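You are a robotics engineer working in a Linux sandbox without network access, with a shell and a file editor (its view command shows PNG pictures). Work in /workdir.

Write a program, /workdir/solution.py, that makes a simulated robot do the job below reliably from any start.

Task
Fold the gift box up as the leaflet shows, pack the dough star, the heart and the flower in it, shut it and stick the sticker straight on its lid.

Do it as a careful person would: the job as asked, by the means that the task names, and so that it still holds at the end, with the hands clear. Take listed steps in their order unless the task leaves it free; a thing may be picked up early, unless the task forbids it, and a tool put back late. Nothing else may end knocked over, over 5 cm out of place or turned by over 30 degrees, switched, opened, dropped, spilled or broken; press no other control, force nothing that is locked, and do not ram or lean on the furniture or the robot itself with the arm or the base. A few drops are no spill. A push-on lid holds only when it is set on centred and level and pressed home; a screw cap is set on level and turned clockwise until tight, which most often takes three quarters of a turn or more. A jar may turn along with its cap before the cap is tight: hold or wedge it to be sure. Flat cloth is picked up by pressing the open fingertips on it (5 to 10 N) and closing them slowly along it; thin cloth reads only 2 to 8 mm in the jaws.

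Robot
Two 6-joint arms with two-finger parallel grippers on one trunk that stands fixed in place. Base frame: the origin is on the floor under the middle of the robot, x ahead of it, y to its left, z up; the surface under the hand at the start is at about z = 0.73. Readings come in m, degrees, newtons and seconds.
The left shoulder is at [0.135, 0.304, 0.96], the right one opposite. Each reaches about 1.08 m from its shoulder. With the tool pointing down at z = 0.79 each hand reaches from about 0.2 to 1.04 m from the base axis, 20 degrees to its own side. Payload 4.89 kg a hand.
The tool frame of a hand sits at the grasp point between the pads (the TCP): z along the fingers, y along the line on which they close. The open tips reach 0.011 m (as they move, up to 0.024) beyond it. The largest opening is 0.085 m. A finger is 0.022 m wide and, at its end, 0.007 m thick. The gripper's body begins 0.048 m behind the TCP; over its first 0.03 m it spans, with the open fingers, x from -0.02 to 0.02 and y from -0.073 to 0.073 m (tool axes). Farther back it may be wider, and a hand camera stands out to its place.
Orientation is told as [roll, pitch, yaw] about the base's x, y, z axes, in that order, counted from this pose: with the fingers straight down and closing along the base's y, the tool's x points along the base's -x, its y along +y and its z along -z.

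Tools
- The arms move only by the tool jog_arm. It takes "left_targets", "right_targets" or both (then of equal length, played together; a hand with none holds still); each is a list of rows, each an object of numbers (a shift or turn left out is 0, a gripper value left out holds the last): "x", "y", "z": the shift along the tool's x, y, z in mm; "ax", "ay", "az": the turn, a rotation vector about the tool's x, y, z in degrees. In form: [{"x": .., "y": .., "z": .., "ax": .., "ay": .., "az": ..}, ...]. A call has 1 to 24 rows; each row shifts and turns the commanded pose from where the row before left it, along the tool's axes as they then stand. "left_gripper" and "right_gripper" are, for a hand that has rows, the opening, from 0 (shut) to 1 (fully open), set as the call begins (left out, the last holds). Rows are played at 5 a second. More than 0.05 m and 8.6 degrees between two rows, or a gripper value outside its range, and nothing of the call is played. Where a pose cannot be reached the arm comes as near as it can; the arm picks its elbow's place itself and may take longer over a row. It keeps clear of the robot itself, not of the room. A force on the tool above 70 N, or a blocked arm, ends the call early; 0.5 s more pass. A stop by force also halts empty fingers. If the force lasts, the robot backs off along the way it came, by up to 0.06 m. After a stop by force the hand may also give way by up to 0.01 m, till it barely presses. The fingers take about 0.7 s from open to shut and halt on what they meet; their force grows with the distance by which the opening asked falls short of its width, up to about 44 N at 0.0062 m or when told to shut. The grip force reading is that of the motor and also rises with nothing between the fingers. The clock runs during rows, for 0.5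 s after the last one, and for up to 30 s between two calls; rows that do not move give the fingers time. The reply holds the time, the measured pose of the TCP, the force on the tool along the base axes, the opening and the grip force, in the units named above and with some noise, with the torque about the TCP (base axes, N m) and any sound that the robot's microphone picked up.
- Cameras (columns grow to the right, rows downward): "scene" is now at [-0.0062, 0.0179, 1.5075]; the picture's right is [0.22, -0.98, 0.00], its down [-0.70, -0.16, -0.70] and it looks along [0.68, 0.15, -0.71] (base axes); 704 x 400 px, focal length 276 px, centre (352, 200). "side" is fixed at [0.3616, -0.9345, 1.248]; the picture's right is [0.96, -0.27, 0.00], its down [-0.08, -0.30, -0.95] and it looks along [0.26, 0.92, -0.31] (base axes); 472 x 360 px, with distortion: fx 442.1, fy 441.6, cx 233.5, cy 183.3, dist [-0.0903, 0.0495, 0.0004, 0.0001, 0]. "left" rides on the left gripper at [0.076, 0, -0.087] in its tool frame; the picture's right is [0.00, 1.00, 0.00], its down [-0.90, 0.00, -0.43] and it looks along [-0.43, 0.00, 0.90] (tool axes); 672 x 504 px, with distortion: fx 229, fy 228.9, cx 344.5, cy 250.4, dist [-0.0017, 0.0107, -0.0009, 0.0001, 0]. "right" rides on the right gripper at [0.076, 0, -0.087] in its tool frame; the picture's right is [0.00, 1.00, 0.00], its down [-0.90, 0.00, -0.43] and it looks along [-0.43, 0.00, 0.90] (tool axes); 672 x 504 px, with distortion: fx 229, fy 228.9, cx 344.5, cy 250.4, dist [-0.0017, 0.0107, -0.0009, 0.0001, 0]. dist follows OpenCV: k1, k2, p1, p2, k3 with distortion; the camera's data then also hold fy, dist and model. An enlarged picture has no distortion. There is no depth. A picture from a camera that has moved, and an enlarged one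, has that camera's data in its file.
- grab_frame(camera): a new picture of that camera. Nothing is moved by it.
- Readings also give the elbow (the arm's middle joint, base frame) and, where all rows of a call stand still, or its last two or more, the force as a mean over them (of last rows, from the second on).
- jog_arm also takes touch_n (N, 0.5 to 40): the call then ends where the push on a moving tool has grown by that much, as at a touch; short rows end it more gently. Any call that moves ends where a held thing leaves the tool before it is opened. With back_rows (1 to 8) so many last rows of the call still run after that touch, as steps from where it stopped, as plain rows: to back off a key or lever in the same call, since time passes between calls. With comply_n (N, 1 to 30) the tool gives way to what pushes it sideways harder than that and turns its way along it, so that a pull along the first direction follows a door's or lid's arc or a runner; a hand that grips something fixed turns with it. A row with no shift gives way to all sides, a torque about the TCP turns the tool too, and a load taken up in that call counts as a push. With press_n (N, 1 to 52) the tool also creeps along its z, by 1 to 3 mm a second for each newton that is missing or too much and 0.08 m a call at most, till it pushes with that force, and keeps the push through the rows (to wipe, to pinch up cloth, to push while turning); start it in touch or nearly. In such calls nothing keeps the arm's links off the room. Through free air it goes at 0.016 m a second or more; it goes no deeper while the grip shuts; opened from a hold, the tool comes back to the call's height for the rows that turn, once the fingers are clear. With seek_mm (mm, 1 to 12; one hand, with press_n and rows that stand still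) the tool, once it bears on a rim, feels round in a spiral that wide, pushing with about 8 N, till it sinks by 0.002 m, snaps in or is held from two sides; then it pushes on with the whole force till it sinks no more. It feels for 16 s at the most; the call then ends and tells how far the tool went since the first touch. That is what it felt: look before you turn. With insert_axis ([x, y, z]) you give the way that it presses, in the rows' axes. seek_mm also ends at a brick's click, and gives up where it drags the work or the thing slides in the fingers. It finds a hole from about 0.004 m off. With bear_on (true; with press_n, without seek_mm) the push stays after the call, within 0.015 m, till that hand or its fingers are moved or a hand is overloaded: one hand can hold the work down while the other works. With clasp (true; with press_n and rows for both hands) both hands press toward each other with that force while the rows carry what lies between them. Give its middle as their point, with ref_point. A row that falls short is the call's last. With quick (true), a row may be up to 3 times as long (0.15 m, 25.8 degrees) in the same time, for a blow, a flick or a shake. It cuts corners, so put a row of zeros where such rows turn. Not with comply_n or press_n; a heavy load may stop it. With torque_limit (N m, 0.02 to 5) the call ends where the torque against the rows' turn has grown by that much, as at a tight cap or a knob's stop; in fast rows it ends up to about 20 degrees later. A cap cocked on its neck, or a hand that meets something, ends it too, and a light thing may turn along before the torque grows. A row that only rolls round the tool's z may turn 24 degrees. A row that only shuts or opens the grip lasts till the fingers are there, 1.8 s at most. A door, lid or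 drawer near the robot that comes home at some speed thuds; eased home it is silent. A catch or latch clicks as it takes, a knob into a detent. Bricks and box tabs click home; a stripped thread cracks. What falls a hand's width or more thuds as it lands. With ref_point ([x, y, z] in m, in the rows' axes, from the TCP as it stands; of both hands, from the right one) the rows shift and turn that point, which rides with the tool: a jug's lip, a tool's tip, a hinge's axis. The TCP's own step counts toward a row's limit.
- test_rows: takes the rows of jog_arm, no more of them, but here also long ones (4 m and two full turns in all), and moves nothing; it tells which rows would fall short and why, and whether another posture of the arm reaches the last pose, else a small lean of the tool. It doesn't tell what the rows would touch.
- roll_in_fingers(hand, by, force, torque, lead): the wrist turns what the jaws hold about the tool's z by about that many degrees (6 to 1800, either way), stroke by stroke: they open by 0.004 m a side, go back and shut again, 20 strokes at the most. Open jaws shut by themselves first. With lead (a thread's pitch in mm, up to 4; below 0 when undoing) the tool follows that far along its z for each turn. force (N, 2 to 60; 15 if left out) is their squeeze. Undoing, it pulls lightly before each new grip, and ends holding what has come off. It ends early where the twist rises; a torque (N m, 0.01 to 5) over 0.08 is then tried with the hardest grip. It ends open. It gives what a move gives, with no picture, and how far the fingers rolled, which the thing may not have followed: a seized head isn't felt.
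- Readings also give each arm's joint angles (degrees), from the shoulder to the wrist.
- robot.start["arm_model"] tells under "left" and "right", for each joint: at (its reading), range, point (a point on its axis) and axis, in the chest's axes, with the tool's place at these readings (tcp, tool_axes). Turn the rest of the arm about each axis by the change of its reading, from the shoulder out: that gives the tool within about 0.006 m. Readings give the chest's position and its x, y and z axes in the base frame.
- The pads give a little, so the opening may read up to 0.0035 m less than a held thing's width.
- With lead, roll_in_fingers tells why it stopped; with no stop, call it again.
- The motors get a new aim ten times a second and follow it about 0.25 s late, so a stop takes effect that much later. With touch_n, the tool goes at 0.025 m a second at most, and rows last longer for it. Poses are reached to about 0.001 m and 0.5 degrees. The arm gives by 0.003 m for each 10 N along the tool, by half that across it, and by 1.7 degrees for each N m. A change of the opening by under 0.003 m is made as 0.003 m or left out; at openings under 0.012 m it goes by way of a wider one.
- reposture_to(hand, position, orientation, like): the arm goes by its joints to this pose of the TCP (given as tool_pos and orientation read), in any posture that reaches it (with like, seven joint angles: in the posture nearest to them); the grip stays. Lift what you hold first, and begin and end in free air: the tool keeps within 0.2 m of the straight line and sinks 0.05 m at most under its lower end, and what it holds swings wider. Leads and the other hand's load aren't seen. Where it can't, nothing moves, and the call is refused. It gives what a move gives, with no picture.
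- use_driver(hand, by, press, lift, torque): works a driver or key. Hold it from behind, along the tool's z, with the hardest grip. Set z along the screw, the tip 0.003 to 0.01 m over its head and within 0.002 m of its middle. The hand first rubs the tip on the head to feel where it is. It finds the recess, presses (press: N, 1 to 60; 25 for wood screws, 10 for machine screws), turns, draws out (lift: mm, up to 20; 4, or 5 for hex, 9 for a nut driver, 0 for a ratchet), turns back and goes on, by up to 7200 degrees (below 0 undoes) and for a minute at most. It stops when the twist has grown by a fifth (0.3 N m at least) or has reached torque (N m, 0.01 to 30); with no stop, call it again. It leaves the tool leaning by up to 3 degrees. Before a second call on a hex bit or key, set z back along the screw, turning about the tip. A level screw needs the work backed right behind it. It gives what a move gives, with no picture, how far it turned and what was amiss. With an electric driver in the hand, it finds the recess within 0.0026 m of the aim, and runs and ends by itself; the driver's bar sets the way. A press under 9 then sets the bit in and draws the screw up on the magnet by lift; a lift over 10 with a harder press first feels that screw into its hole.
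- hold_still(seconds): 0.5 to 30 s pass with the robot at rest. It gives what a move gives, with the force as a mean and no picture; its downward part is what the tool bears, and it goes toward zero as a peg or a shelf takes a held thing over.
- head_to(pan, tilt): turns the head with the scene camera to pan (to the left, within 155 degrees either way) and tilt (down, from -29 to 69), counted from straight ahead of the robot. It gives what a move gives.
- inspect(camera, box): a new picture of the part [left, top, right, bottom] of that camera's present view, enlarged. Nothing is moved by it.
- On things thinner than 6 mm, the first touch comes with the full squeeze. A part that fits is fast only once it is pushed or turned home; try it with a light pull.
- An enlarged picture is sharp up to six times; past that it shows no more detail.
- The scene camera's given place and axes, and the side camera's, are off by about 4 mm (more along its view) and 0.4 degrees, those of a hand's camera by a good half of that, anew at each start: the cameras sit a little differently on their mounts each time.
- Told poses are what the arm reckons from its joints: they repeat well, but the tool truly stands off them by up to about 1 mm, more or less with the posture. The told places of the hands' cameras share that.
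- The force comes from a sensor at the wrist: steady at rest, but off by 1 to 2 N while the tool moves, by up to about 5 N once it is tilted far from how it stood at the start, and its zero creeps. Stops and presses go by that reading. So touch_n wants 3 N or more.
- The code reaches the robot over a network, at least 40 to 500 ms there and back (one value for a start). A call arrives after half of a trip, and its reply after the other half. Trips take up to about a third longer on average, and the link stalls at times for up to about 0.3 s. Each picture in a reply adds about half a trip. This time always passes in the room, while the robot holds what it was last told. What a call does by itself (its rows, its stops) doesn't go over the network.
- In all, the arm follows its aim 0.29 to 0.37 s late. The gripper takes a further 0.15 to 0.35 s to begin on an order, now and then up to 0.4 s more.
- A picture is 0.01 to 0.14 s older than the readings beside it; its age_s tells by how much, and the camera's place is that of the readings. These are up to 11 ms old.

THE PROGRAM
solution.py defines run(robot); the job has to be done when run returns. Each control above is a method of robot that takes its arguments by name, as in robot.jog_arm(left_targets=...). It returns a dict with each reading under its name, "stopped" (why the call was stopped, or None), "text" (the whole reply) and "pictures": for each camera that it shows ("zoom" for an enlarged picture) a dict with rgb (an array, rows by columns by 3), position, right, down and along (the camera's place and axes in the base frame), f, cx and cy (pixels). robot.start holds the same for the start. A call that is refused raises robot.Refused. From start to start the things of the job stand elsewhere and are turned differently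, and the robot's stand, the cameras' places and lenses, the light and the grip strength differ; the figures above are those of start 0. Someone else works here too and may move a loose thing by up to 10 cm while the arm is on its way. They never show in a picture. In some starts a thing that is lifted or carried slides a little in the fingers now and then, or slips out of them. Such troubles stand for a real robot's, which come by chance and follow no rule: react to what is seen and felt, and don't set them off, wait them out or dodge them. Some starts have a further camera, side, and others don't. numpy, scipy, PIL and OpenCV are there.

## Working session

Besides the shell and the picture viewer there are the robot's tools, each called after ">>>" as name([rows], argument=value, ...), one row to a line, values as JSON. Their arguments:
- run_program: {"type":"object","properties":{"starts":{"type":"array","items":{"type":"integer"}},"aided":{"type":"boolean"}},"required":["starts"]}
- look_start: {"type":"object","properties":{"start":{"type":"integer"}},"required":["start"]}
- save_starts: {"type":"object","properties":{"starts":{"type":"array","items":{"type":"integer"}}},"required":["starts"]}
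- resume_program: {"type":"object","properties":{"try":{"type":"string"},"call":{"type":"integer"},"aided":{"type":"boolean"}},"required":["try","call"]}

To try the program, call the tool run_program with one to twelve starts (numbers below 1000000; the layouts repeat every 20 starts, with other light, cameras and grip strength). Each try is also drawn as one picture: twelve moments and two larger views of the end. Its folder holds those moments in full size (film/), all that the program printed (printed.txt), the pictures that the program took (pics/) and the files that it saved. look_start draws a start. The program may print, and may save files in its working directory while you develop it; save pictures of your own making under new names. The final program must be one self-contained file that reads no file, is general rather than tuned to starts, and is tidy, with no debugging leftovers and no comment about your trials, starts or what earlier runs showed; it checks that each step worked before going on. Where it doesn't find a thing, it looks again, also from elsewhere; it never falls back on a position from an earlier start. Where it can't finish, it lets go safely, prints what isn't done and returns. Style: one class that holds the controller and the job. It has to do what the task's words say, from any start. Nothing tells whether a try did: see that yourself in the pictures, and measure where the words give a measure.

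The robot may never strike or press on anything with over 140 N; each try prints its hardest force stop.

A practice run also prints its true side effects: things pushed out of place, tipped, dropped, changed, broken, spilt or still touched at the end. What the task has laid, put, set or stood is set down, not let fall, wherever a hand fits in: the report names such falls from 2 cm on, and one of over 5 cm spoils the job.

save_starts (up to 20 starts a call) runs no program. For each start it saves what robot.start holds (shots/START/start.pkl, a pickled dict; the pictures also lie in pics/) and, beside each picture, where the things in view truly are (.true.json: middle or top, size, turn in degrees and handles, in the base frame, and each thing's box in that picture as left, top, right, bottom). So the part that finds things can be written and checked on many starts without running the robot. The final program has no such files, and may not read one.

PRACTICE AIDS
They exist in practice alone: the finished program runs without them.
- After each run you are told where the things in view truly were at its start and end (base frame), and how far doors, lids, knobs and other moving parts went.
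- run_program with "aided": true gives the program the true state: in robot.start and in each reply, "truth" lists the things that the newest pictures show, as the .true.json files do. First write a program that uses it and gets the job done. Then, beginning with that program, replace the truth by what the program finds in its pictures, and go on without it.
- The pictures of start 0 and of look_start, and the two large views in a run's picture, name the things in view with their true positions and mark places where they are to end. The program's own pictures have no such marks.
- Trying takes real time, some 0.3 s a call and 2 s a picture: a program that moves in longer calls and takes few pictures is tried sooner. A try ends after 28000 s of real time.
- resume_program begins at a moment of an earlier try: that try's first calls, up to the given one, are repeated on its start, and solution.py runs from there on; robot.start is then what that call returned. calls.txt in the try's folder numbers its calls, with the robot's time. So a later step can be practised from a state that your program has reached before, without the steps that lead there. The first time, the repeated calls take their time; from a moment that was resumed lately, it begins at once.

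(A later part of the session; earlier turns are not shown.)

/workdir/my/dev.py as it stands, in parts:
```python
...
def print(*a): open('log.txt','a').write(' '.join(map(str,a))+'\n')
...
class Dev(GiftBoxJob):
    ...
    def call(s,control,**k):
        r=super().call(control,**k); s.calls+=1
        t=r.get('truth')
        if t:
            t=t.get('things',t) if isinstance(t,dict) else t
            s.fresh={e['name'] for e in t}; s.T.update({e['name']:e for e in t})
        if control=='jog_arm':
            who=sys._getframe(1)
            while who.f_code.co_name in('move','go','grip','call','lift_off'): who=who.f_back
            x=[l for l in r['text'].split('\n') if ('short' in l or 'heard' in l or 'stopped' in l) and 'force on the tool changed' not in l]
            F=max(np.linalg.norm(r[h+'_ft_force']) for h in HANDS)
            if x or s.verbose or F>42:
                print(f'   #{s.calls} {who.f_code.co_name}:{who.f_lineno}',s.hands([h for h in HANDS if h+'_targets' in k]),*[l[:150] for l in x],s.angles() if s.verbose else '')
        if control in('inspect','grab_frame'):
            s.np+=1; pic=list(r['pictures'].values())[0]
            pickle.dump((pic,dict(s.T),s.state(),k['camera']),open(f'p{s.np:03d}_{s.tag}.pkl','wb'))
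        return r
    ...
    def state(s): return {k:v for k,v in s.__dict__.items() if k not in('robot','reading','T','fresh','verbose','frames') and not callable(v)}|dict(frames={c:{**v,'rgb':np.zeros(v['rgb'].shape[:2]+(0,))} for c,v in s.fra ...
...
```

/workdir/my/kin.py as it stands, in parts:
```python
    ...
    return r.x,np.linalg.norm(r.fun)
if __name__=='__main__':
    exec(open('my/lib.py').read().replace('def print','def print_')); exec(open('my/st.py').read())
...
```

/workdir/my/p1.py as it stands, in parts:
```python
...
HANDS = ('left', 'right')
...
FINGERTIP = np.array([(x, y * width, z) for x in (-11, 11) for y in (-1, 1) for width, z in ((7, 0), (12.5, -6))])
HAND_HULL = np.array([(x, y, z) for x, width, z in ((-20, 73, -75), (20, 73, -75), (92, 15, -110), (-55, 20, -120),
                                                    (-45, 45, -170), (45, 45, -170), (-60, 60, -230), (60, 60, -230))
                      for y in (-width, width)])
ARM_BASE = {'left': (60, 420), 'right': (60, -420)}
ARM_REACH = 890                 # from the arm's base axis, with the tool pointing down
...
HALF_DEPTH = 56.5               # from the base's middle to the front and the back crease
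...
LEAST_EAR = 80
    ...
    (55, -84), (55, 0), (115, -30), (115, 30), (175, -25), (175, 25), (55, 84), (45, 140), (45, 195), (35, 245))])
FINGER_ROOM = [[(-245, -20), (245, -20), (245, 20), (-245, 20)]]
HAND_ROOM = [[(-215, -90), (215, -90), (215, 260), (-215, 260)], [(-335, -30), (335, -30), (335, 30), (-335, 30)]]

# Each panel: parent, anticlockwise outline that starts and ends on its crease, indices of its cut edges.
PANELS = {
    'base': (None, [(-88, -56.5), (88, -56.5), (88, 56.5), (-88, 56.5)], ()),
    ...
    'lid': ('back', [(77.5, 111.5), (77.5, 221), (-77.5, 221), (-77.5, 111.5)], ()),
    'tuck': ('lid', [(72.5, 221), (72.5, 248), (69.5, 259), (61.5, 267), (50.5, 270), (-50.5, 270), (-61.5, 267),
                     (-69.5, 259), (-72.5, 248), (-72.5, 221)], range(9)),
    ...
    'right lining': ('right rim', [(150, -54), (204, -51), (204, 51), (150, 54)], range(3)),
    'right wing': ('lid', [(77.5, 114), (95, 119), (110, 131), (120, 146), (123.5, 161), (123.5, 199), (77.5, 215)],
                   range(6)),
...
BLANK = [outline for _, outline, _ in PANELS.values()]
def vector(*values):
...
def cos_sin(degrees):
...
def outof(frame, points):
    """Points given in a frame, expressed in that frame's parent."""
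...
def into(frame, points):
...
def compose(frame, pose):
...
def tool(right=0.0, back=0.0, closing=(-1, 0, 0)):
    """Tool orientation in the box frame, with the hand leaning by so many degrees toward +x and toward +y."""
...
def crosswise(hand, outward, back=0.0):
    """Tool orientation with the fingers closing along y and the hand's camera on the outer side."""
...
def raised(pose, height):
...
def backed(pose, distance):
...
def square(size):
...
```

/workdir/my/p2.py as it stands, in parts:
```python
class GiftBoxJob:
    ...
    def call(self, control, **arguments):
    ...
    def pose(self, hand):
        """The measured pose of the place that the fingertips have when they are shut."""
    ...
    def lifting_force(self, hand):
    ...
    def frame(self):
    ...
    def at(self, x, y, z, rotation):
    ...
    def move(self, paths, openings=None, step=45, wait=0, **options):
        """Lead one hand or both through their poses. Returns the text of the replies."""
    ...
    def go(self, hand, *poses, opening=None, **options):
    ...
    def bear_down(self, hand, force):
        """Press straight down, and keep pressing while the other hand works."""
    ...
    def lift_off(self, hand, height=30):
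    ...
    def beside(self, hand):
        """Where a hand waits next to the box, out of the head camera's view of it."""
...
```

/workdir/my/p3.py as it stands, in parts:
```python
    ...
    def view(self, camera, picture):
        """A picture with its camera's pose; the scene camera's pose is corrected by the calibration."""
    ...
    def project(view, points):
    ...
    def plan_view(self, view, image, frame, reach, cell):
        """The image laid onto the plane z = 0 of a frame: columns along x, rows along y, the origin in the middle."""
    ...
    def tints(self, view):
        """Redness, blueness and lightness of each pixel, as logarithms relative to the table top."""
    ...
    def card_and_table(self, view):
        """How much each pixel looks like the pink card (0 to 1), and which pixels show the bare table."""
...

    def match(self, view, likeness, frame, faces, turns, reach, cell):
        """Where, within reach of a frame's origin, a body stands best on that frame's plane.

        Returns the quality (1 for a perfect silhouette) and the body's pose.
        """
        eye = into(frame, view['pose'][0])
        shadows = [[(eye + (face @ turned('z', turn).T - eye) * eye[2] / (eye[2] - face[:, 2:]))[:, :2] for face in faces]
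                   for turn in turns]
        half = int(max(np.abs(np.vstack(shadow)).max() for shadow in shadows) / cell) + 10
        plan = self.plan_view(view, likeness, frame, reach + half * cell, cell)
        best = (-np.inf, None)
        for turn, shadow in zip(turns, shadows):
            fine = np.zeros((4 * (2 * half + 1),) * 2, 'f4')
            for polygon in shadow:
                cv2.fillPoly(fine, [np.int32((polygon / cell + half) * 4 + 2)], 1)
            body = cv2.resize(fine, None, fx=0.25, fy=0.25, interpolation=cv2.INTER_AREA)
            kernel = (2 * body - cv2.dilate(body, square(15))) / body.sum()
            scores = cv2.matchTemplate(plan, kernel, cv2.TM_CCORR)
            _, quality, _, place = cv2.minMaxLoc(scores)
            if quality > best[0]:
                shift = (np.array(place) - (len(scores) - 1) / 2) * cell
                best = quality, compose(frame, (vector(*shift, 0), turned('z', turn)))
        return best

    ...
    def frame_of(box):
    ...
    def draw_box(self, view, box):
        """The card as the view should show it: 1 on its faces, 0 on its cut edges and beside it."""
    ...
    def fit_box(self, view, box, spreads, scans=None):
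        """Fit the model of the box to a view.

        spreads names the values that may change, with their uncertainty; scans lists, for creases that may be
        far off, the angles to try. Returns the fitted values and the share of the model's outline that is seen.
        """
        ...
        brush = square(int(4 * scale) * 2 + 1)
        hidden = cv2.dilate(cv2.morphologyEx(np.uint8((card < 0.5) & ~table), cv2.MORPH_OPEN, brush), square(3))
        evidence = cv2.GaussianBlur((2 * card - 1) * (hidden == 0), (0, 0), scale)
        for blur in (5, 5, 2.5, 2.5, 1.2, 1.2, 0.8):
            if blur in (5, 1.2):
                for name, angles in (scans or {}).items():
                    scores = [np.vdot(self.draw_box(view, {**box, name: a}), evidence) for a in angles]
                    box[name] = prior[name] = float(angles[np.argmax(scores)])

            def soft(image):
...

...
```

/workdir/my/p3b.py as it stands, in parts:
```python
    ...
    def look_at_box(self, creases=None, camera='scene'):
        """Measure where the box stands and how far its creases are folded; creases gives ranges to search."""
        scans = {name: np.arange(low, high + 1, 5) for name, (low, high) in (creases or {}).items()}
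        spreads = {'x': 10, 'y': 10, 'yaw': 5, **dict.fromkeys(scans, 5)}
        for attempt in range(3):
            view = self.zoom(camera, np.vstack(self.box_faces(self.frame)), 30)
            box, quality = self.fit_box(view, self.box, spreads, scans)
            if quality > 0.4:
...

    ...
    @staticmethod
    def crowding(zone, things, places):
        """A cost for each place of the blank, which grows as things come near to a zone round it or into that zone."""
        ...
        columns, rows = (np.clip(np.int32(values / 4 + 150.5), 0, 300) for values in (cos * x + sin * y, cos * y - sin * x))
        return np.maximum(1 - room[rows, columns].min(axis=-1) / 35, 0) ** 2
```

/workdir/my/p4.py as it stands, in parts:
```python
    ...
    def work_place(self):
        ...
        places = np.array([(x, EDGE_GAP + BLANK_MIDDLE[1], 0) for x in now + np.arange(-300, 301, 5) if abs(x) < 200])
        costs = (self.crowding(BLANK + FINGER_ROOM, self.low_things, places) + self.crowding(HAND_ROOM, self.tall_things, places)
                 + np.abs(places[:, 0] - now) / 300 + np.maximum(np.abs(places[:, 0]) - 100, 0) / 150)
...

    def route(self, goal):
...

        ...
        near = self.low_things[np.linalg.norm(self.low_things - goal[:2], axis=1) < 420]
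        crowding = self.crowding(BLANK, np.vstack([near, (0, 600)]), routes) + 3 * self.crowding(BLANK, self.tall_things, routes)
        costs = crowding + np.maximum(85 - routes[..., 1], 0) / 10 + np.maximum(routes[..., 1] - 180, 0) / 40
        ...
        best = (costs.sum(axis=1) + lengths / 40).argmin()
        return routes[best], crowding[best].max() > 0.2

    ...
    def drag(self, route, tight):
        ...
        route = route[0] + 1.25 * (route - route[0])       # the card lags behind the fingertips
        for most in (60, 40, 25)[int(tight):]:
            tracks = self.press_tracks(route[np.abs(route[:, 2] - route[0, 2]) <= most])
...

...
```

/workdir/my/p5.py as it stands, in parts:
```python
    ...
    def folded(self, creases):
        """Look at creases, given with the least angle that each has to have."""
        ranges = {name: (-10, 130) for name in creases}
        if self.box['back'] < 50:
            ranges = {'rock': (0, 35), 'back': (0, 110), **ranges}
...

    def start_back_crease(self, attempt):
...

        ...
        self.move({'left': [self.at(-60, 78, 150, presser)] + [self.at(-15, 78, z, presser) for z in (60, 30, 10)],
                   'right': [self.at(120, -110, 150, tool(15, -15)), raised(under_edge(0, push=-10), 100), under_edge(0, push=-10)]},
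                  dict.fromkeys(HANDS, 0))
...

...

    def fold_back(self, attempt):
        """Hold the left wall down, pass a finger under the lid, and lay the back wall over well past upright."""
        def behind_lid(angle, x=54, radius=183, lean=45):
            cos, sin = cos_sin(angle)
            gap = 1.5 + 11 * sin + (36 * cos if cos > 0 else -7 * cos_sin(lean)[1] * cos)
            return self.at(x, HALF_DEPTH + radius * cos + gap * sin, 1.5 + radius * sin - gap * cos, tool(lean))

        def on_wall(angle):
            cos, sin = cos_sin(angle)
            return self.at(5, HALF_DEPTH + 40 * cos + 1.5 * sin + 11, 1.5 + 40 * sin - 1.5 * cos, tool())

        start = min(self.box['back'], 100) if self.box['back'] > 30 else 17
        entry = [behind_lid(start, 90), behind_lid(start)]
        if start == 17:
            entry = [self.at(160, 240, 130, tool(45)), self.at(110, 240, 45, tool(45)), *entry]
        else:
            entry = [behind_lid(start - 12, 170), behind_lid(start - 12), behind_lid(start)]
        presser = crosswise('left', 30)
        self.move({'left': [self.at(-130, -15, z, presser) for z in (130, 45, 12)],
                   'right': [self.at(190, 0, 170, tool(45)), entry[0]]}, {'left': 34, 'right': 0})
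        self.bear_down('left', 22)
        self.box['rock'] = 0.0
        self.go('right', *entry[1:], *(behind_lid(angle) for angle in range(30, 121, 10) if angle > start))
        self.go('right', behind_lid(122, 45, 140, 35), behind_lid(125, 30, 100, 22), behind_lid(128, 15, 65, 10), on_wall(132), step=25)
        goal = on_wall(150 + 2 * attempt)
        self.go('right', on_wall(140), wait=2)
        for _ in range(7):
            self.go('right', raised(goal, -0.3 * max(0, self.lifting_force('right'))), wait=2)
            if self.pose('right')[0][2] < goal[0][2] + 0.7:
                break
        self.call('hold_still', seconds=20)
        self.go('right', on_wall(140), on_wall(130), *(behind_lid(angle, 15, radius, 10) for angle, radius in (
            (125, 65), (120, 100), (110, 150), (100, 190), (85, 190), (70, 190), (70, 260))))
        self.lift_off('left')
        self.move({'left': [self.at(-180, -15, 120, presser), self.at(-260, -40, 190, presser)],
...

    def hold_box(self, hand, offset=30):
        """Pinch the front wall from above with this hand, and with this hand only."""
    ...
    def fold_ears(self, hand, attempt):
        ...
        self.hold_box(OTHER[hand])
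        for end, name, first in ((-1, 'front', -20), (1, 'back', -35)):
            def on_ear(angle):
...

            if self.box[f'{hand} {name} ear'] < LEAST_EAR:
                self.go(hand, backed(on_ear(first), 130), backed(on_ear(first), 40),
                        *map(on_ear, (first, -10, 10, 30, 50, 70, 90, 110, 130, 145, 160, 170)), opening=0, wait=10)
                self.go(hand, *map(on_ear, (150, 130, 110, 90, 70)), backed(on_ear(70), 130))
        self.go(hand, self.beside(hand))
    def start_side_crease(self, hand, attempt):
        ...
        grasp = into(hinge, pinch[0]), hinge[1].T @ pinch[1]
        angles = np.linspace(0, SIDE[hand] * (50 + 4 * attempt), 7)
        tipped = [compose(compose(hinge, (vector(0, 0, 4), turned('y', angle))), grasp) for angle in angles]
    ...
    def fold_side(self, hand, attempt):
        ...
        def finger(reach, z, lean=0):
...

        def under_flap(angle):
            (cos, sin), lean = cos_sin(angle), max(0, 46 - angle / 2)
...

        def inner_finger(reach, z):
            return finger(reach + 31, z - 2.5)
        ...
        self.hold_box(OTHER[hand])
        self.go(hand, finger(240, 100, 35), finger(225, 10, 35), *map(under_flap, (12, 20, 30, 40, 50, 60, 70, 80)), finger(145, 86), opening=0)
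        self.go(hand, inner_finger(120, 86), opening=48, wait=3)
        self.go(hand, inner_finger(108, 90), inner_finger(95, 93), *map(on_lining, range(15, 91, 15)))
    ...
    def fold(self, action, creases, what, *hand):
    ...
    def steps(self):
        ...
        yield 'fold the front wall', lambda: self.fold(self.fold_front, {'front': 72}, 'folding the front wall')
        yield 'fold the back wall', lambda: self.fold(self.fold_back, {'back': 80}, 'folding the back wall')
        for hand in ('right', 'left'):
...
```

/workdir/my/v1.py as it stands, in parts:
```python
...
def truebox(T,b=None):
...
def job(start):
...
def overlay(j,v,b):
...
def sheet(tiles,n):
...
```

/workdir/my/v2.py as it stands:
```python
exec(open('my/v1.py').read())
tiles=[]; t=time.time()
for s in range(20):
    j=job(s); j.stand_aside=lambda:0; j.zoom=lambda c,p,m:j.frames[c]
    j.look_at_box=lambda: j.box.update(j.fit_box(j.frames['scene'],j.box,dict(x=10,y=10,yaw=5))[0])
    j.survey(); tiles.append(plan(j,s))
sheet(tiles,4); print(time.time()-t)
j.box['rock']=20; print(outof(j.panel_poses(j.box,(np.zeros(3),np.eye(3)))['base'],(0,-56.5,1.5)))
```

```bash
cd /workdir && python3 - <<'E'
s=open('my/p1.py').read()
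a=s.index("FINGER_ROOM ="); b=s.index("\n# Each panel")
s=s[:a]+'''FINGER_ROOM = [[(-215, -20), (215, -20), (215, 20), (-215, 20)]]
HAND_ROOM = [[(0, -110), (215, -110), (215, 125), (0, 125)], [(0, -25), (300, -25), (300, 25), (0, 25)]]
'''+s[b:]
open('my/p1.py','w').write(s)
s=open('my/p5.py').read()
a=s.index("    def fold_back"); b=s.index("    def hold_box")
s=s[:a]+'''    def fold_back(self, attempt):
        """Hold the right wall down, pass a finger under the lid, and lay the back wall over well past upright."""
        def behind_lid(angle, reach=54, radius=183, lean=45):
            cos, sin = cos_sin(angle)
            gap = 1.5 + 11 * sin + (36 * cos if cos > 0 else -7 * cos_sin(lean)[1] * cos)
            return self.at(-reach, HALF_DEPTH + radius * cos + gap * sin, 1.5 + radius * sin - gap * cos, tool(-lean))

        def on_wall(angle):
            cos, sin = cos_sin(angle)
            return self.at(-5, HALF_DEPTH + 40 * cos + 1.5 * sin + 11, 1.5 + 40 * sin - 1.5 * cos, tool())

        start = max(17, self.box['back'] - 15)
        presser = crosswise('right', 30)
        self.move({'right': [self.at(130, -15, z, presser) for z in (130, 45, 12)],
                   'left': [self.at(-210, 0, 170, tool(-45)), raised(behind_lid(start, 180), 100)]}, {'left': 0, 'right': 34})
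        self.bear_down('right', 22)
        self.box['rock'] = 0.0
        self.go('left', raised(behind_lid(start, 150), 25), behind_lid(start, 110), behind_lid(start),
                *(behind_lid(angle) for angle in range(30, 121, 10) if angle > start))
        self.go('left', behind_lid(122, 45, 140, 35), behind_lid(125, 30, 100, 22), behind_lid(128, 15, 65, 10), on_wall(132), step=25)
        goal = on_wall(150 + 2 * attempt)
        self.go('left', on_wall(140), wait=2)
        for _ in range(7):
            self.go('left', raised(goal, -0.3 * max(0, self.lifting_force('left'))), wait=2)
            if self.pose('left')[0][2] < goal[0][2] + 0.7:
                break
        self.call('hold_still', seconds=20)
        self.go('left', on_wall(140), on_wall(130), *(behind_lid(angle, 15, radius, 10) for angle, radius in (
            (125, 65), (120, 100), (110, 150), (100, 190), (85, 190), (70, 190), (70, 260))))
        self.lift_off('right')
        self.move({'right': [self.at(180, -15, 120, presser), self.at(260, -40, 190, presser)],
                   'left': [self.at(-230, 120, 270, tool(-10)), self.beside('left')]})

'''+s[b:]
a=s.index("        def under_flap(angle):"); b=s.index("        def inner_finger")
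s=s[:a]+'''        def under_flap(angle, gap=0):
            (cos, sin), lean = cos_sin(angle), np.interp(angle, (20, 90), (32, 0))
            (lean_cos, lean_sin), depth = cos_sin(lean), np.interp(angle, (20, 40), (19, 24))
            return finger(88 + 115.5 * cos - depth * lean_sin + 14 * lean_cos + gap,
                          max(7, 1.5 + 115.5 * sin - depth * lean_cos - 14 * lean_sin), lean)

'''+s[b:]
s=s.replace('''        self.go(hand, finger(240, 100, 35), finger(225, 10, 35), *map(under_flap, (12, 20, 30, 40, 50, 60, 70, 80)), finger(145, 86), opening=0)
''','''        start = min(self.box[f'{hand} wall'], 70)
        self.go(hand, backed(under_flap(start, 14), 120), under_flap(start, 14), under_flap(start, -2),
                *(under_flap(angle) for angle in range(30, 81, 10) if angle > start), finger(145, 86), opening=0)
''').replace("(50 + 4 * attempt)","(54 + 4 * attempt)")
open('my/p5.py','w').write(s)
E
python3 my/v2.py | head -20| paste - - | cut -c1-150; my/mk last=7
```

```text
0 from -140,168,14 to -100 room 35 35 route 28 35 0 True	1 from 53,161,-15 to 53 room 35 35 route 35 35 0 True
2 from -103,209,-151 to -98 room 35 35 route 21 15 1 True	3 from -32,193,9 to -32 room 35 35 route 35 35 0 True
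4 from -117,191,-35 to -97 room 34 35 route 34 35 0 True	5 from -63,149,-1 to -63 room 35 35 route 35 35 0 True
6 from -118,138,2 to -108 room 35 31 route 35 35 0 True	7 from -41,173,-7 to -31 room 31 35 route 31 35 0 True
8 from -139,201,5 to -99 room 35 35 route 35 35 0 True	9 from -109,131,-5 to -99 room 35 35 route 35 35 0 True
10 from -37,154,-17 to -37 room 35 35 route 24 30 1 True	11 from 39,195,-57 to 54 room 24 3 route 11 30 1 True
12 from 57,123,144 to 57 room 24 23 route 20 20 1 True	13 from 115,207,-16 to 100 room 35 35 route 28 29 1 True
14 from 17,180,-1 to 17 room 35 32 route 35 35 0 True	15 from 76,185,-11 to 76 room 35 35 route 35 35 0 True
16 from -121,140,7 to -101 room 35 35 route 35 35 0 True	17 from -62,178,-9 to -62 room 35 35 route 31 35 0 True
18 from 29,205,-10 to 0 room 35 32 route 28 28 1 True	19 from -142,179,13 to -102 room 35 35 route 35 35 0 True
```

>>> run_program(starts=[11,12,0], aided=true)

```text
start 11: the program ran to its end; ended at 162 s after 63 calls; force stops 0; side effects: none; picture: runs/042_start11/film.png
truly, at the start (base frame, m): gift box middle [0.529, 0.006, 0.731], turned -147.0 degrees; dough star middle [0.695, 0.384, 0.739], turned -159.0 degrees; gift box inside top [0.531, 0.003, 0.733], turned -147.0 degrees; heart middle [0.437, 0.209, 0.739], turned -143.0 degrees; flower middle [0.577, 0.302, 0.739], turned 152.0 degrees; sticker middle [0.535, -0.294, 0.805], turned -125.0 degrees; dough bead middle [0.56, 0.485, 0.748], turned 90.0 degrees; tail knob middle [0.66, 0.485, 0.747], turned -90.0 degrees; leg piece middle [0.479, 0.499, 0.735], turned 25.0 degrees; dough bead middle [0.48, 0.6, 0.748], turned 90.0 degrees; gift box back wall middle [0.575, -0.065, 0.731], turned to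 -0.0 degrees (shut 90.0, open 0.0); gift box lid middle [0.619, -0.134, 0.731], turned to -0.0 degrees (shut 90.0, open 0.0); gift box right back ear middle [0.482, -0.123, 0.731], turned to 0.0 degrees (shut 90.0, open 0.0); gift box right lid wing middle [0.538, -0.187, 0.731], turned to 0.0 degrees (shut 90.0, open 0.0); gift box right outer wall middle [0.431, -0.057, 0.731], turned to -0.0 degrees (shut 90.0, open 0.0); gift box left back ear middle [0.666, -0.004, 0.731], turned to 0.0 degrees (shut 90.0, open 0.0)
truly, at the end (base frame, m): gift box middle [0.444, -0.058, 0.732], turned -87.0 degrees; dough star middle [0.695, 0.384, 0.739], turned -159.0 degrees; gift box inside top [0.448, -0.058, 0.733], turned -87.0 degrees; heart middle [0.437, 0.209, 0.739], turned -143.0 degrees; flower middle [0.577, 0.302, 0.739], turned 152.0 degrees; sticker middle [0.55, -0.285, 0.805], turned -126.0 degrees; gift box left inner wall middle [0.436, 0.119, 0.732], turned to 0.2 degrees (shut 90.0, open 0.0); gift box right inner wall middle [0.452, -0.235, 0.732], turned to 0.2 degrees (shut 90.0, open 0.0); gift box left wall top middle [0.437, 0.088, 0.732], turned to -0.1 degrees (shut 90.0, open 0.0); gift box left front ear middle [0.379, 0.048, 0.758], turned to -0.7 degrees (shut 90.0, open 0.0); black round brick middle [0.467, -0.437, 0.742], turned -92.0 degrees; gift box right front ear middle [0.389, -0.171, 0.758], turned to -0.7 degrees (shut 90.0, open 0.0); gift box right wall top middle [0.451, -0.205, 0.732], turned to -0.1 degrees (shut 90.0, open 0.0); sticker feeder middle [0.586, -0.327, 0.767], turned -126.0 degrees; gift box left outer wall middle [0.439, 0.057, 0.732], turned to 0.1 degrees (shut 90.0, open 0.0); gift box right outer wall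 middle [0.449, -0.174, 0.732], turned to 0.0 degrees (shut 90.0, open 0.0)
truly, parts that move: gift box back wall turns from 90 (shut) to 0 (open) degrees: -0 at the start, -0.1 to 24.4 on the way, 20.4 at the end; gift box lid turns from 90 (shut) to 0 (open) degrees: -0 at the start, -0.4 to 0.5 on the way, -0.4 at the end; gift box right back ear turns from 90 (shut) to 0 (open) degrees: 0 at the start, 0 to 0.3 on the way, 0.2 at the end; gift box right lid wing turns from 90 (shut) to 0 (open) degrees: 0 at the start, 0 to 0.2 on the way, 0.2 at the end; gift box right outer wall turns from 90 (shut) to 0 (open) degrees: -0 at the start, -0 to 1.1 on the way, 0 at the end; gift box left back ear turns from 90 (shut) to 0 (open) degrees: 0 at the start, 0 to 0.2 on the way, 0.1 at the end; gift box left inner wall turns from 90 (shut) to 0 (open) degrees: 0 at the start, 0 to 0.4 on the way, 0.2 at the end; gift box left wall top turns from 90 (shut) to 0 (open) degrees: 0 at the start, -0.3 to 0 on the way, -0.1 at the end

start 12: the program ran to its end; ended at 277 s after 113 calls; force stops 1, the hardest at 70 N; side effects: none; picture: runs/042_start12/film.png
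truly, at the start (base frame, m): gift box middle [0.632, -0.092, 0.731], turned 54.0 degrees; dough star middle [0.821, 0.26, 0.739], turned 106.0 degrees; gift box inside top [0.628, -0.09, 0.733], turned 54.0 degrees; heart middle [0.667, 0.266, 0.739], turned -159.0 degrees; flower middle [0.598, 0.192, 0.739], turned 103.0 degrees; sticker middle [0.622, -0.387, 0.805], turned -59.0 degrees; sticker feeder middle [0.673, -0.356, 0.767], turned -59.0 degrees; gift box left inner wall middle [0.526, -0.235, 0.731], turned to 0.0 degrees (shut 90.0, open 0.0); gift box left wall top middle [0.544, -0.21, 0.731], turned to 0.0 degrees (shut 90.0, open 0.0); gift box left front ear middle [0.633, -0.229, 0.731], turned to -0.0 degrees (shut 90.0, open 0.0); gift box left outer wall middle [0.563, -0.185, 0.731], turned to -0.0 degrees (shut 90.0, open 0.0); gift box left back ear middle [0.5, -0.131, 0.731], turned to 0.0 degrees (shut 90.0, open 0.0); dough bead middle [0.66, 0.435, 0.748], turned 90.0 degrees; black round brick middle [0.567, -0.487, 0.742], turned -92.0 degrees; gift box front wall middle [0.699, -0.142, 0.731], turned to 0.0 degrees (shut 90.0, open 0.0); leg piece middle [0.579, 0.449, 0.735], turned 25.0 degrees
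truly, at the end (base frame, m): gift box middle [0.545, -0.059, 0.731], turned -89.0 degrees; dough star middle [0.821, 0.26, 0.739], turned 106.0 degrees; gift box inside top [0.549, -0.059, 0.733], turned -89.0 degrees; heart middle [0.667, 0.266, 0.739], turned -159.0 degrees; flower middle [0.598, 0.192, 0.739], turned 103.0 degrees; sticker middle [0.621, -0.389, 0.805], turned -59.0 degrees; dough bead middle [0.58, 0.55, 0.748], turned 90.0 degrees; dough bead middle [0.57, 0.64, 0.748], turned 90.0 degrees; black round brick middle [0.568, -0.539, 0.742], turned 90.0 degrees; yellow two-by-three brick middle [0.579, -0.597, 0.742], turned 90.0 degrees; black round brick middle [0.567, -0.487, 0.742], turned -92.0 degrees; white two-by-two brick middle [0.643, -0.591, 0.742], turned 90.0 degrees; yellow two-by-four brick middle [0.643, -0.515, 0.742], turned -92.0 degrees; leg piece middle [0.579, 0.449, 0.735], turned 25.0 degrees; leg piece middle [0.579, 0.742, 0.735], turned -20.0 degrees; dough bead middle [0.66, 0.435, 0.748], turned 90.0 degrees
truly, parts that move: gift box left inner wall turns from 90 (shut) to 0 (open) degrees: 0 at the start, 0 to 0.2 on the way, 0.1 at the end; gift box left wall top turns from 90 (shut) to 0 (open) degrees: 0 at the start, -0.2 to 0 on the way, -0.2 at the end; gift box left front ear turns from 90 (shut) to 0 (open) degrees: -0 at the start, -4.6 to 1.3 on the way, -1 at the end; gift box left outer wall turns from 90 (shut) to 0 (open) degrees: -0 at the start, -0.1 to 3 on the way, 0.1 at the end; gift box left back ear turns from 90 (shut) to 0 (open) degrees: 0 at the start, -23.7 to 0.3 on the way, -10.6 at the end; gift box front wall turns from 90 (shut) to 0 (open) degrees: 0 at the start, -0.1 to 136.9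 on the way, 81.2 at the end; gift box lid turns from 90 (shut) to 0 (open) degrees: -0 at the start, -0.2 to 8.8 on the way, 1 at the end; gift box right lid wing turns from 90 (shut) to 0 (open) degrees: 0 at the start, 0 to 0.4 on the way, 0.3 at the end

start 0: the program ran to its end; ended at 168 s after 60 calls; force stops 1, the hardest at 70 N; side effects: none; picture: runs/042_start0/film.png
truly, at the start (base frame, m): gift box middle [0.629, 0.135, 0.731], turned -76.0 degrees; dough star middle [0.602, 0.493, 0.739], turned 108.0 degrees; gift box inside top [0.633, 0.136, 0.733], turned -76.0 degrees; heart middle [0.852, 0.459, 0.739], turned 79.0 degrees; flower middle [0.61, 0.393, 0.739], turned -91.0 degrees; sticker middle [0.746, -0.132, 0.805], turned -103.0 degrees; gift box right front ear middle [0.575, 0.009, 0.731], turned to -0.0 degrees (shut 90.0, open 0.0); leg piece middle [0.629, 0.599, 0.735], turned 25.0 degrees; dough bead middle [0.63, 0.7, 0.748], turned 90.0 degrees; gift box right outer wall middle [0.657, 0.023, 0.731], turned to -0.0 degrees (shut 90.0, open 0.0); gift box front wall middle [0.548, 0.115, 0.731], turned to 0.0 degrees (shut 90.0, open 0.0); gift box right wall top middle [0.665, -0.007, 0.731], turned to 0.0 degrees (shut 90.0, open 0.0); dough bead middle [0.71, 0.585, 0.748], turned 90.0 degrees; gift box right inner wall middle [0.672, -0.037, 0.731], turned to 0.0 degrees (shut 90.0, open 0.0); gift box right back ear middle [0.736, 0.049, 0.731], turned to 0.0 degrees (shut 90.0, open 0.0); dough bead middle [0.62, 0.79, 0.748], turned 90.0 degrees
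truly, at the end (base frame, m): gift box middle [0.596, 0.106, 0.75], turned -88.0 degrees; dough star middle [0.602, 0.493, 0.739], turned 108.0 degrees; gift box inside top [0.601, 0.106, 0.75], turned -88.0 degrees; heart middle [0.852, 0.459, 0.739], turned 79.0 degrees; flower middle [0.61, 0.393, 0.739], turned -91.0 degrees; sticker middle [0.746, -0.132, 0.805], turned -103.0 degrees; gift box left inner wall middle [0.591, 0.283, 0.75], turned to 0.2 degrees (shut 90.0, open 0.0); gift box left front ear middle [0.544, 0.214, 0.793], turned to -0.9 degrees (shut 90.0, open 0.0); gift box right front ear middle [0.55, -0.005, 0.793], turned to -0.9 degrees (shut 90.0, open 0.0); gift box right inner wall middle [0.602, -0.071, 0.75], turned to 0.1 degrees (shut 90.0, open 0.0); gift box left wall top middle [0.592, 0.253, 0.75], turned to -0.2 degrees (shut 90.0, open 0.0); gift box right wall top middle [0.601, -0.041, 0.75], turned to -0.1 degrees (shut 90.0, open 0.0); gift box left outer wall middle [0.593, 0.222, 0.75], turned to 0.1 degrees (shut 90.0, open 0.0); gift box right outer wall middle [0.6, -0.01, 0.75], turned to 0.0 degrees (shut 90.0, open 0.0); gift box left back ear middle [0.673, 0.218, 0.732], turned to 0.3 degrees (shut 90.0, open 0.0); black round brick middle [0.617, -0.337, 0.742], turned -92.0 degrees
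truly, parts that move: gift box right front ear turns from 90 (shut) to 0 (open) degrees: -0 at the start, -5.4 to 4.4 on the way, -0.9 at the end; gift box right outer wall turns from 90 (shut) to 0 (open) degrees: -0 at the start, -0 to 1.1 on the way, 0 at the end; gift box front wall turns from 90 (shut) to 0 (open) degrees: 0 at the start, -31.4 to 137.3 on the way, 81.7 at the end; gift box right wall top turns from 90 (shut) to 0 (open) degrees: 0 at the start, -0.1 to 0 on the way, -0.1 at the end; gift box right inner wall turns from 90 (shut) to 0 (open) degrees: 0 at the start, 0 to 0.1 on the way, 0.1 at the end; gift box right back ear turns from 90 (shut) to 0 (open) degrees: 0 at the start, 0 to 0.2 on the way, 0.2 at the end; gift box left inner wall turns from 90 (shut) to 0 (open) degrees: 0 at the start, 0 to 0.3 on the way, 0.2 at the end; gift box left wall top turns from 90 (shut) to 0 (open) degrees: 0 at the start, -0.2 to 0 on the way, -0.2 at the end
```

```bash
cd /workdir; my/l | grep -v '| $'
```

```text
== 042_start0
[0] bring the blank to the table's edge #0 t=0 
[1] calibrate the head camera #17 t=39 err(-7.9,12.1,-0.3)
[2] start the back crease #26 t=58 err(-0.0,0.8,0.0)
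  look q0.83 mv(0.1,4.5,0.4) err(-0.1,2.4,-0.3) rock 21/nan back -1/20 | back=20
[3] fold the front wall #33 t=76 err(-0.1,2.4,-0.3)
  look q0.80 mv(-0.4,-3.0,0.2) err(0.2,-0.6,0.4) rock 1/nan back 17/19 front -7/-8 | front=-8
   #46 fold_front:694 R(22.6,-122.5,-22.4) F(-1.0,0.0,-0.2) o0.0 stopped in row 3 (left hand): the force on the tool passed its limit at 70 N (the readings are from after the stop); the commanded pose is now the mea 
folding the front wall: a hand was stopped (stopped in row 3 (left hand): the force on the tool passed its limit at 70 N (the readings are from after the stop); the commanded pose is now the measured one)
  look q0.83 mv(0.7,2.5,0.5) err(-0.1,2.4,0.2) rock 19/nan back -0/19 front 28/82 | front=82
FAILED folding the front wall did not work
end #60 t=168 err(-0.1,2.4,0.2)
== 042_start11
[0] bring the blank to the table's edge #0 t=0 
[1] calibrate the head camera #17 t=38 err(-0.5,-3.6,0.1)
[2] start the back crease #26 t=54 err(-0.1,-0.7,0.0)
  look q0.79 mv(0.6,3.2,0.6) err(0.4,2.1,-0.6) rock 20/nan back -0/21 | front=-4 back=21
[3] fold the front wall #33 t=69 err(0.4,2.1,-0.6)
  look q0.78 mv(1.5,-0.7,1.1) err(-0.2,-0.2,0.3) rock 2/nan back 20/20 front 55/82 | front=82
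FAILED folding the front wall did not work
end #63 t=162 err(-0.3,-0.9,0.3)
== 042_start12
[0] bring the blank to the table's edge #0 t=0 
[1] calibrate the head camera #38 t=87 err(-0.4,1.5,-0.3)
[2] start the back crease #47 t=103 err(-0.3,0.3,-0.2)
  look q0.82 mv(0.7,2.7,0.4) err(0.0,2.6,-0.6) rock 21/nan back -0/20 | back=20
[3] fold the front wall #54 t=119 err(0.0,2.6,-0.6)
  look q0.73 mv(0.3,0.4,0.2) err(-0.2,0.2,0.2) rock 3/nan back 20/20 front 49/80 | front=80
[4] fold the back wall #74 t=178 err(-0.3,-0.3,0.3)
   #89 fold_back:732 R(130.1,-15.7,28.2) F(-0.8,1.4,-0.7) o34.0 stopped in row 2 (right hand): the held thing left the tool; the commanded pose is now the measured one 
  look q0.73 mv(-0.0,0.4,0.2) err(-0.3,-0.7,0.1) rock -0/nan back 88/87 | back=87 Lbe=-24 Rbe=-11
[5] fold the right ears #92 t=232 err(-0.3,-0.7,0.1)
   #98 fold_ears:769 R(146.8,90.5,58.8) F(-0.8,1.9,-0.6) o3.6 stopped in row 7 (right hand): the force on the tool passed its limit at 70 N (the readings are from after the stop); the commanded pose is now the me 
ears: a hand was stopped (stopped in row 7 (right hand): the force on the tool passed its limit at 70 N (the readings are from after the stop); the commanded pose is now the measured one)
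FAILED the box is not to be seen
end #113 t=277 err(3.7,-5.7,0.1)
```

```bash
cd /workdir && python3 - <<'E'
s=open('my/p3.py').read()
s=s.replace('''    def match(self''','''    def robot_mask(self, view):
        """The pixels that a hand or a forearm may cover."""
        mask = np.zeros(view['rgb'].shape[:2], 'u1')
        for hand in HANDS:
            pose = self.pose(hand)
            joints = np.array([backed(pose, 280)[0], 1000 * np.array(self.reading[hand + '_elbow'])])
            for points in (outof(pose, HAND_HULL), (joints[:, None] + 90 * np.vstack([np.eye(3), -np.eye(3)])).reshape(-1, 3)):
                if hand != view['camera'] and into(view['pose'], points)[:, 2].min() > 30:
                    cv2.fillConvexPoly(mask, cv2.convexHull(np.int32(self.project(view, points))), 1)
        return mask

    def match(self''')
s=s.replace('''        hidden = cv2.dilate(cv2.morphologyEx(np.uint8((card < 0.5) & ~table), cv2.MORPH_OPEN, brush), square(3))
''','''        hidden = cv2.dilate(self.robot_mask(view), brush) & ~table & ((card < 0.5) | (self.tints(view)[2] < -1.2))
        hidden = cv2.dilate(cv2.morphologyEx(hidden, cv2.MORPH_OPEN, brush), square(3))
''')
open('my/p3.py','w').write(s)
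s=open('my/p1.py').read()
a=s.index("HAND_HULL ="); b=s.index("ARM_BASE")
s=s[:a]+'''HAND_HULL = np.array([(x, side * width, z) for side in (-1, 1) for x, width, z in (
    (-12, 40, 0), (12, 40, 0), (-20, 73, -75), (20, 73, -75), (95, 25, -100), (-55, 25, -120), (-65, 65, -300), (65, 65, -300))])
'''+s[b:]
s=s.replace("[(0, -110), (215, -110), (215, 125), (0, 125)]","[(0, -110), (230, -110), (230, 115), (0, 115)]")
open('my/p1.py','w').write(s)
s=open('my/p4.py').read()
s=s.replace("+ self.crowding(HAND_ROOM, self.tall_things, places)","+ 8 * self.crowding(HAND_ROOM, self.tall_things, places)").replace("(60, 40, 25)[int(tight):]","(60, 32, 20)[int(tight):]").replace("+ 3 * self.crowding(BLANK, self.tall_things, routes)","+ 8 * self.crowding(BLANK, self.tall_things, routes, 55)")
s=s.replace("crowding[best].max() > 0.2","crowding[best].max() > 0.5")
open('my/p4.py','w').write(s)
s=open('my/p3b.py').read()
s=s.replace("def crowding(zone, things, places):","def crowding(zone, things, places, margin=35):").replace("axis=-1) / 35, 0)","axis=-1) / margin, 0)")
open('my/p3b.py','w').write(s)
s=open('my/p5.py').read()
s=s.replace("push=-10","push=-21")
s=s.replace("for end, name, first in ((-1, 'front', -20), (1, 'back', -35)):","for end, name in ((-1, 'front'), (1, 'back')):")
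s=s.replace('''            if self.box[f'{hand} {name} ear'] < LEAST_EAR:
                self.go(hand, backed(on_ear(first), 130), backed(on_ear(first), 40),
                        *map(on_ear, (first, -10, 10, 30, 50, 70, 90, 110, 130, 145, 160, 170)), opening=0, wait=10)
''','''            first = min(self.box[f'{hand} {name} ear'] - 22, 40)
            if self.box[f'{hand} {name} ear'] < LEAST_EAR:
                self.go(hand, raised(backed(on_ear(first), 70), 70), raised(backed(on_ear(first), 15), 60), on_ear(first),
                        *(on_ear(angle) for angle in (-10, 10, 30, 50, 70, 90, 110, 130, 145, 160, 170) if angle > first),
                        opening=0, wait=10)
''')
s=s.replace('''        ranges = {name: (-10, 130) for name in creases}
''','''        ranges = {name: (-30, 120) for name in creases}
''')
s=s.replace("self.fold(self.fold_back, {'back': 80},","self.fold(self.fold_back, {'back': 80, 'left back ear': -40, 'right back ear': -40},")
open('my/p5.py','w').write(s)
s=open('my/dev.py').read()
s=s.replace("pickle.dump((pic,dict(s.T),s.state(),k['camera'])","pickle.dump((pic,dict(s.T),s.state()|dict(reading={a:b for a,b in s.reading.items() if a not in('pictures','truth')}),k['camera'])")
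open('my/dev.py','w').write(s)
E
cat > my/v5.py <<'E'
exec(open('my/v1.py').read())
# refit saved zooms: v5.py  file:crease,crease ...
def load(f):
    pic,T,st,cam=pickle.load(open(f,'rb')); j=job(0); j.__dict__.update(st); j.T=T; return j,j.view(cam,pic)
if __name__=='__main__':
  tiles=[]
  for a in sys.argv[1:]:
    f,cs=a.split(':'); f=glob.glob(f)[0]; j,v=load(f); tb=truebox(j.T,j.box); cs=[c.replace('_',' ') for c in cs.split(',') if c]
    sc={c:np.arange(0,36,5) if c=='rock' else np.arange(-30,121,5) for c in cs}
    b,q=j.fit_box(v,j.box,{'x':10,'y':10,'yaw':5,**dict.fromkeys(cs,5)},sc)
    print(f,'q%.2f'%q,np.array([b[k]-tb[k] for k in('x','y','yaw')]),*['%s %.0f/%.0f'%(c,b[c],tb[c]) for c in cs])
    o=overlay(j,v,b); tiles.append(cv2.resize(o,(620,int(620*200/704)+60),interpolation=cv2.INTER_AREA))
  sheet(tiles,2)
E
ls runs/042_start0/p*.pkl runs/042_start12/p*.pkl | tail -32 | cut -c10- | paste -s; python3 my/v2.py | head -20 | paste - - | grep -E '^(0|10|12|18) '
```

```text
start0/p011_caliheadcame.pkl	start0/p012_starbackcrea.pkl	start0/p013_fronwall.pkl	start0/p014_fronwall.pkl	start0/p015_fronwall.pkl	start12/p001_brinblantabl.pkl	start12/p002_brinblantabl.pkl	start12/p003_brinblantabl.pkl	start12/p004_brinblantabl.pkl	start12/p005_brinblantabl.pkl	start12/p006_brinblantabl.pkl	start12/p007_brinblantabl.pkl	start12/p008_brinblantabl.pkl	start12/p009_brinblantabl.pkl	start12/p010_brinblantabl.pkl	start12/p011_brinblantabl.pkl	start12/p012_brinblantabl.pkl	start12/p013_caliheadcame.pkl	start12/p014_caliheadcame.pkl	start12/p015_caliheadcame.pkl	start12/p016_caliheadcame.pkl	start12/p017_caliheadcame.pkl	start12/p018_starbackcrea.pkl	start12/p019_fronwall.pkl	start12/p020_fronwall.pkl	start12/p021_backwall.pkl	start12/p022_righears.pkl	start12/p023_righears.pkl	start12/p024_righears.pkl	start12/p025_righears.pkl	start12/p026_righears.pkl	start12/p027_righears.pkl
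0 from -141,167,14 to -101 room 35 35 route 28 35 0 True	1 from 53,161,-15 to 53 room 35 35 route 35 35 0 True
10 from -37,154,-17 to -42 room 35 35 route 12 35 1 True	11 from 39,195,-57 to 4 room -27 28 route -19 34 1 True
12 from 56,123,144 to 41 room 7 28 route 3 35 1 True	13 from 115,207,-16 to 100 room 35 35 route 28 29 1 True
18 from 29,205,-10 to -20 room 35 35 route 26 35 1 True	19 from -142,179,13 to -112 room 35 35 route 35 35 0 True
```

```bash
cd /workdir && sed -i "s/j.__dict__.update(st); j.T=T;/j.__dict__.update(st); j.T=T; j.reading=st.get('reading') or dict(j.reading,left_tool_pos=[0.4,0.8,1],right_tool_pos=[0.4,-0.8,1]);/" my/v5.py; python3 my/v5.py 'runs/042_start0/p014*:rock,back,front' 'runs/042_start12/p019*:rock,back,front' 'runs/042_start11/p013*:rock,back,front' 'runs/042_start12/p021*:back,left_back_ear,right_back_ear'
```

```text
runs/042_start0/p014_fronwall.pkl q0.81 [0.  0.5 0.3] rock 1/1 back 16/19 front -6/-8
runs/042_start12/p019_fronwall.pkl q0.74 [-0.2 -0.2 -0.2] rock 3/21 back 20/20 front 49/80
runs/042_start11/p013_fronwall.pkl q0.78 [ 0.2 -0.2 -0.3] rock 2/20 back 20/20 front 55/82
runs/042_start12/p021_backwall.pkl q0.74 [-0.2 -0.3 -0.1] back 86/87 left back ear -11/-24 right back ear -11/-11
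```

View /workdir/my/a.png

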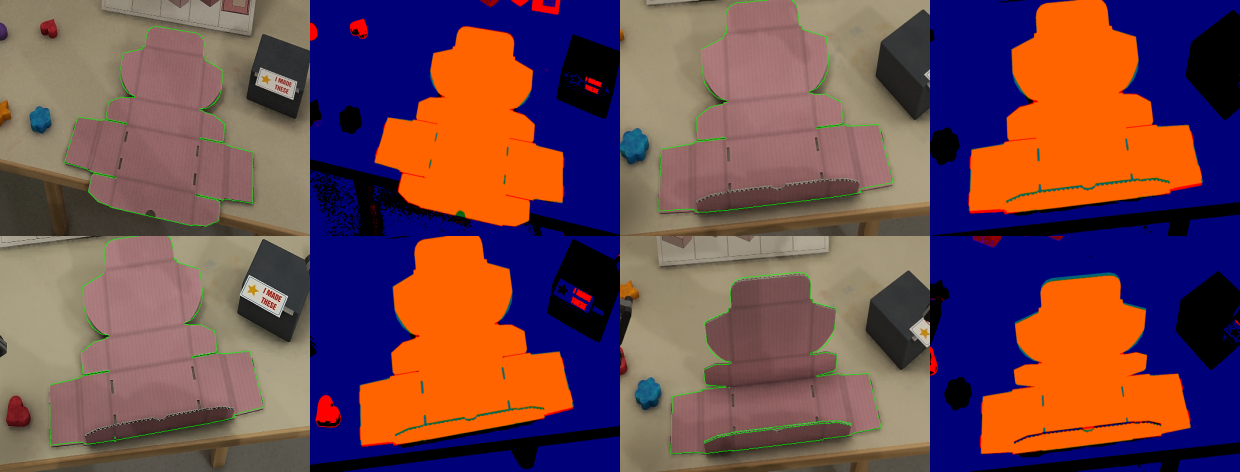

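```bash
cd /workdir && python3 - <<'E'
s=open('my/p3.py').read()
s=s.replace('''        for blur in (5, 5, 2.5, 2.5, 1.2, 1.2, 0.8):
            if blur in (5, 1.2):
                for name, angles in (scans or {}).items():
                    scores''','''        for blur, stride in ((5, 6), (5, 6), (2.5, 0), (2.5, 0), (1.2, 0), (1.2, 2), (0.8, 0)):
            if stride:
                for name, (low, high) in (scans or {}).items():
                    angles = np.arange(low, high + 1, stride)
                    scores''').replace("far off, the angles to try.","far off, the range of angles to try.")
open('my/p3.py','w').write(s)
s=open('my/p3b.py').read()
s=s.replace("        scans = {name: np.arange(low, high + 1, 5) for name, (low, high) in (creases or {}).items()}\n","").replace("dict.fromkeys(scans, 5)","dict.fromkeys(creases or (), 5)").replace("spreads, scans)","spreads, creases)")
open('my/p3b.py','w').write(s)
s=open('my/v5.py').read()
s=s.replace("np.arange(0,36,5) if c=='rock' else np.arange(-30,121,5)","(0,35) if c=='rock' else (-30,120)")
open('my/v5.py','w').write(s)
E
time python3 my/v5.py 'runs/042_start0/p015*:rock,back,front' 'runs/042_start12/p019*:rock,back,front' 'runs/042_start11/p013*:rock,back,front' 'runs/042_start12/p021*:back,left_back_ear,right_back_ear'
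cat > my/v6.py <<'E'
exec(open('my/v5.py').read().split("if __name__")[0])
j,v=load(glob.glob('runs/042_start12/p014*')[0])
b,q=j.fit_box(v,j.box,{'x':20,'y':20,'z':5,'yaw':3}); print(q,b['z']); fr=j.frame_of(b)
im=j.plan_view(v,v['rgb'],compose(fr,(vector(100,170,1.5),np.eye(3))),110,0.33)[:,:,::-1].copy()
for z in BLANK: cv2.polylines(im,[np.int32((np.array(z)-(100,170))/0.33+333)],False,(0,255,0))
c=j.plan_view(v,j.card_and_table(v)[0],compose(fr,(vector(0,170,1.5),np.eye(3))),150,0.25)
for y in (115,118,122,127,133,140,148,156,164,180,198,205,212): 
    r=c[int((y-170)/.25)+600]; print(y,(r[600:].sum()*.25).round(1),(r[:600].sum()*.25).round(1),end=' | ')
cv2.imwrite('my/a.png',im[::-1])
E
python3 my/v6.py
```

```text
runs/042_start0/p015_fronwall.pkl q0.83 [-2.4 -0.2 -0.2] rock 19/1 back -0/19 front 31/82
runs/042_start12/p019_fronwall.pkl q0.81 [-0.1 -0.3 -0.2] rock 0/21 back 19/20 front 54/80
runs/042_start11/p013_fronwall.pkl q0.76 [ 0.1 -0.1 -0.3] rock 3/20 back 20/20 front 53/82
runs/042_start12/p021_backwall.pkl q0.80 [-0.2 -0.2 -0.1] back 88/87 left back ear -12/-24 right back ear -12/-11
0.7076106972180953 730.6960362214281
115 83.4 82.3 | 118 88.7 89.1 | 122 95.3 95.3 | 127 101.2 100.9 | 133 106.3 106.1 | 140 111.5 111.2 | 148 116.7 116.3 | 156 121.1 120.7 | 164 124.4 123.5 | 180 124.4 123.5 | 198 124.1 123.4 | 205 110.0 107.6 | 212 90.2 88.0 | 
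real	0m3.293s
user	0m5.131s
sys	0m0.243s
```

View /workdir/my/a.png

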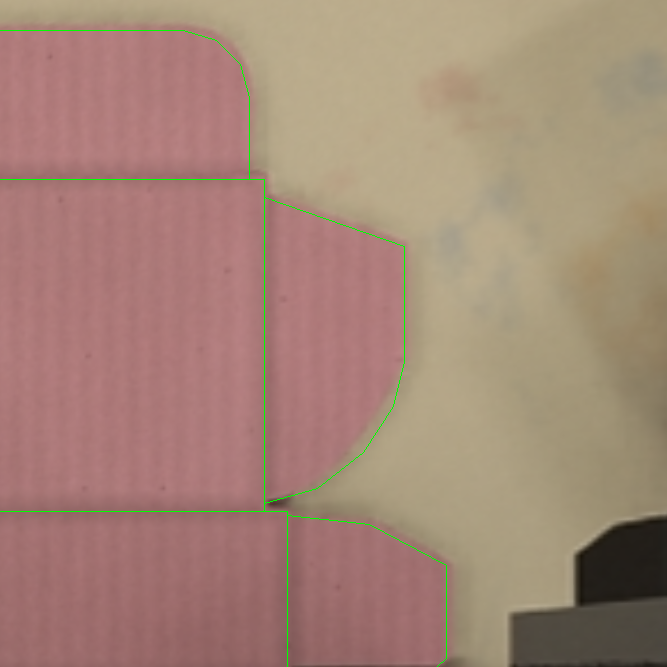

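```bash
cd /workdir && sed -i 's/(77.5, 114), (95, 119), (110, 131), (120, 146), (123.5, 161), (123.5, 199), (77.5, 215)/(77.5, 114), (95, 122), (106, 133), (116.5, 148), (123.5, 162), (123.5, 200), (77.5, 216)/; s/(61.5, 267), (50.5, 270), (-50.5, 270), (-61.5, 267)/(61.5, 268), (50.5, 271), (-50.5, 271), (-61.5, 268)/' my/p1.py && cat > my/v6.py <<'E'
exec(open('my/v5.py').read().split("if __name__")[0])
j,v=load(glob.glob('runs/042_start12/p019*')[0]); b=dict(j.box,rock=0,back=20)
card,_=j.card_and_table(v); print(v['rgb'].shape,v['f']/np.linalg.norm(j.frame[0]-v['pose'][0]))
s0=None
for a in range(44,100,4):
    d=j.draw_box(v,dict(b,front=a)); s=np.vdot(d,2*card-1); s0=s0 or s; print(a,int(s-s0),end=' | ')
ims=[np.dstack([card*0,j.draw_box(v,dict(b,front=a)),card])[-150:,50:500]*255 for a in (54,80)]
cv2.imwrite('my/a.png',cv2.resize(np.vstack([v['rgb'][-150:,50:500,::-1],*ims]).astype('u1'),None,fx=1.6,fy=1.6))
E
python3 my/v6.py
```

```text
(400, 704, 3) 1.2499742188298921
44 0 | 48 1888 | 52 3786 | 56 5015 | 60 3341 | 64 3385 | 68 3449 | 72 3515 | 76 3808 | 80 5716 | 84 3844 | 88 3841 | 92 3865 | 96 3947 | 
```

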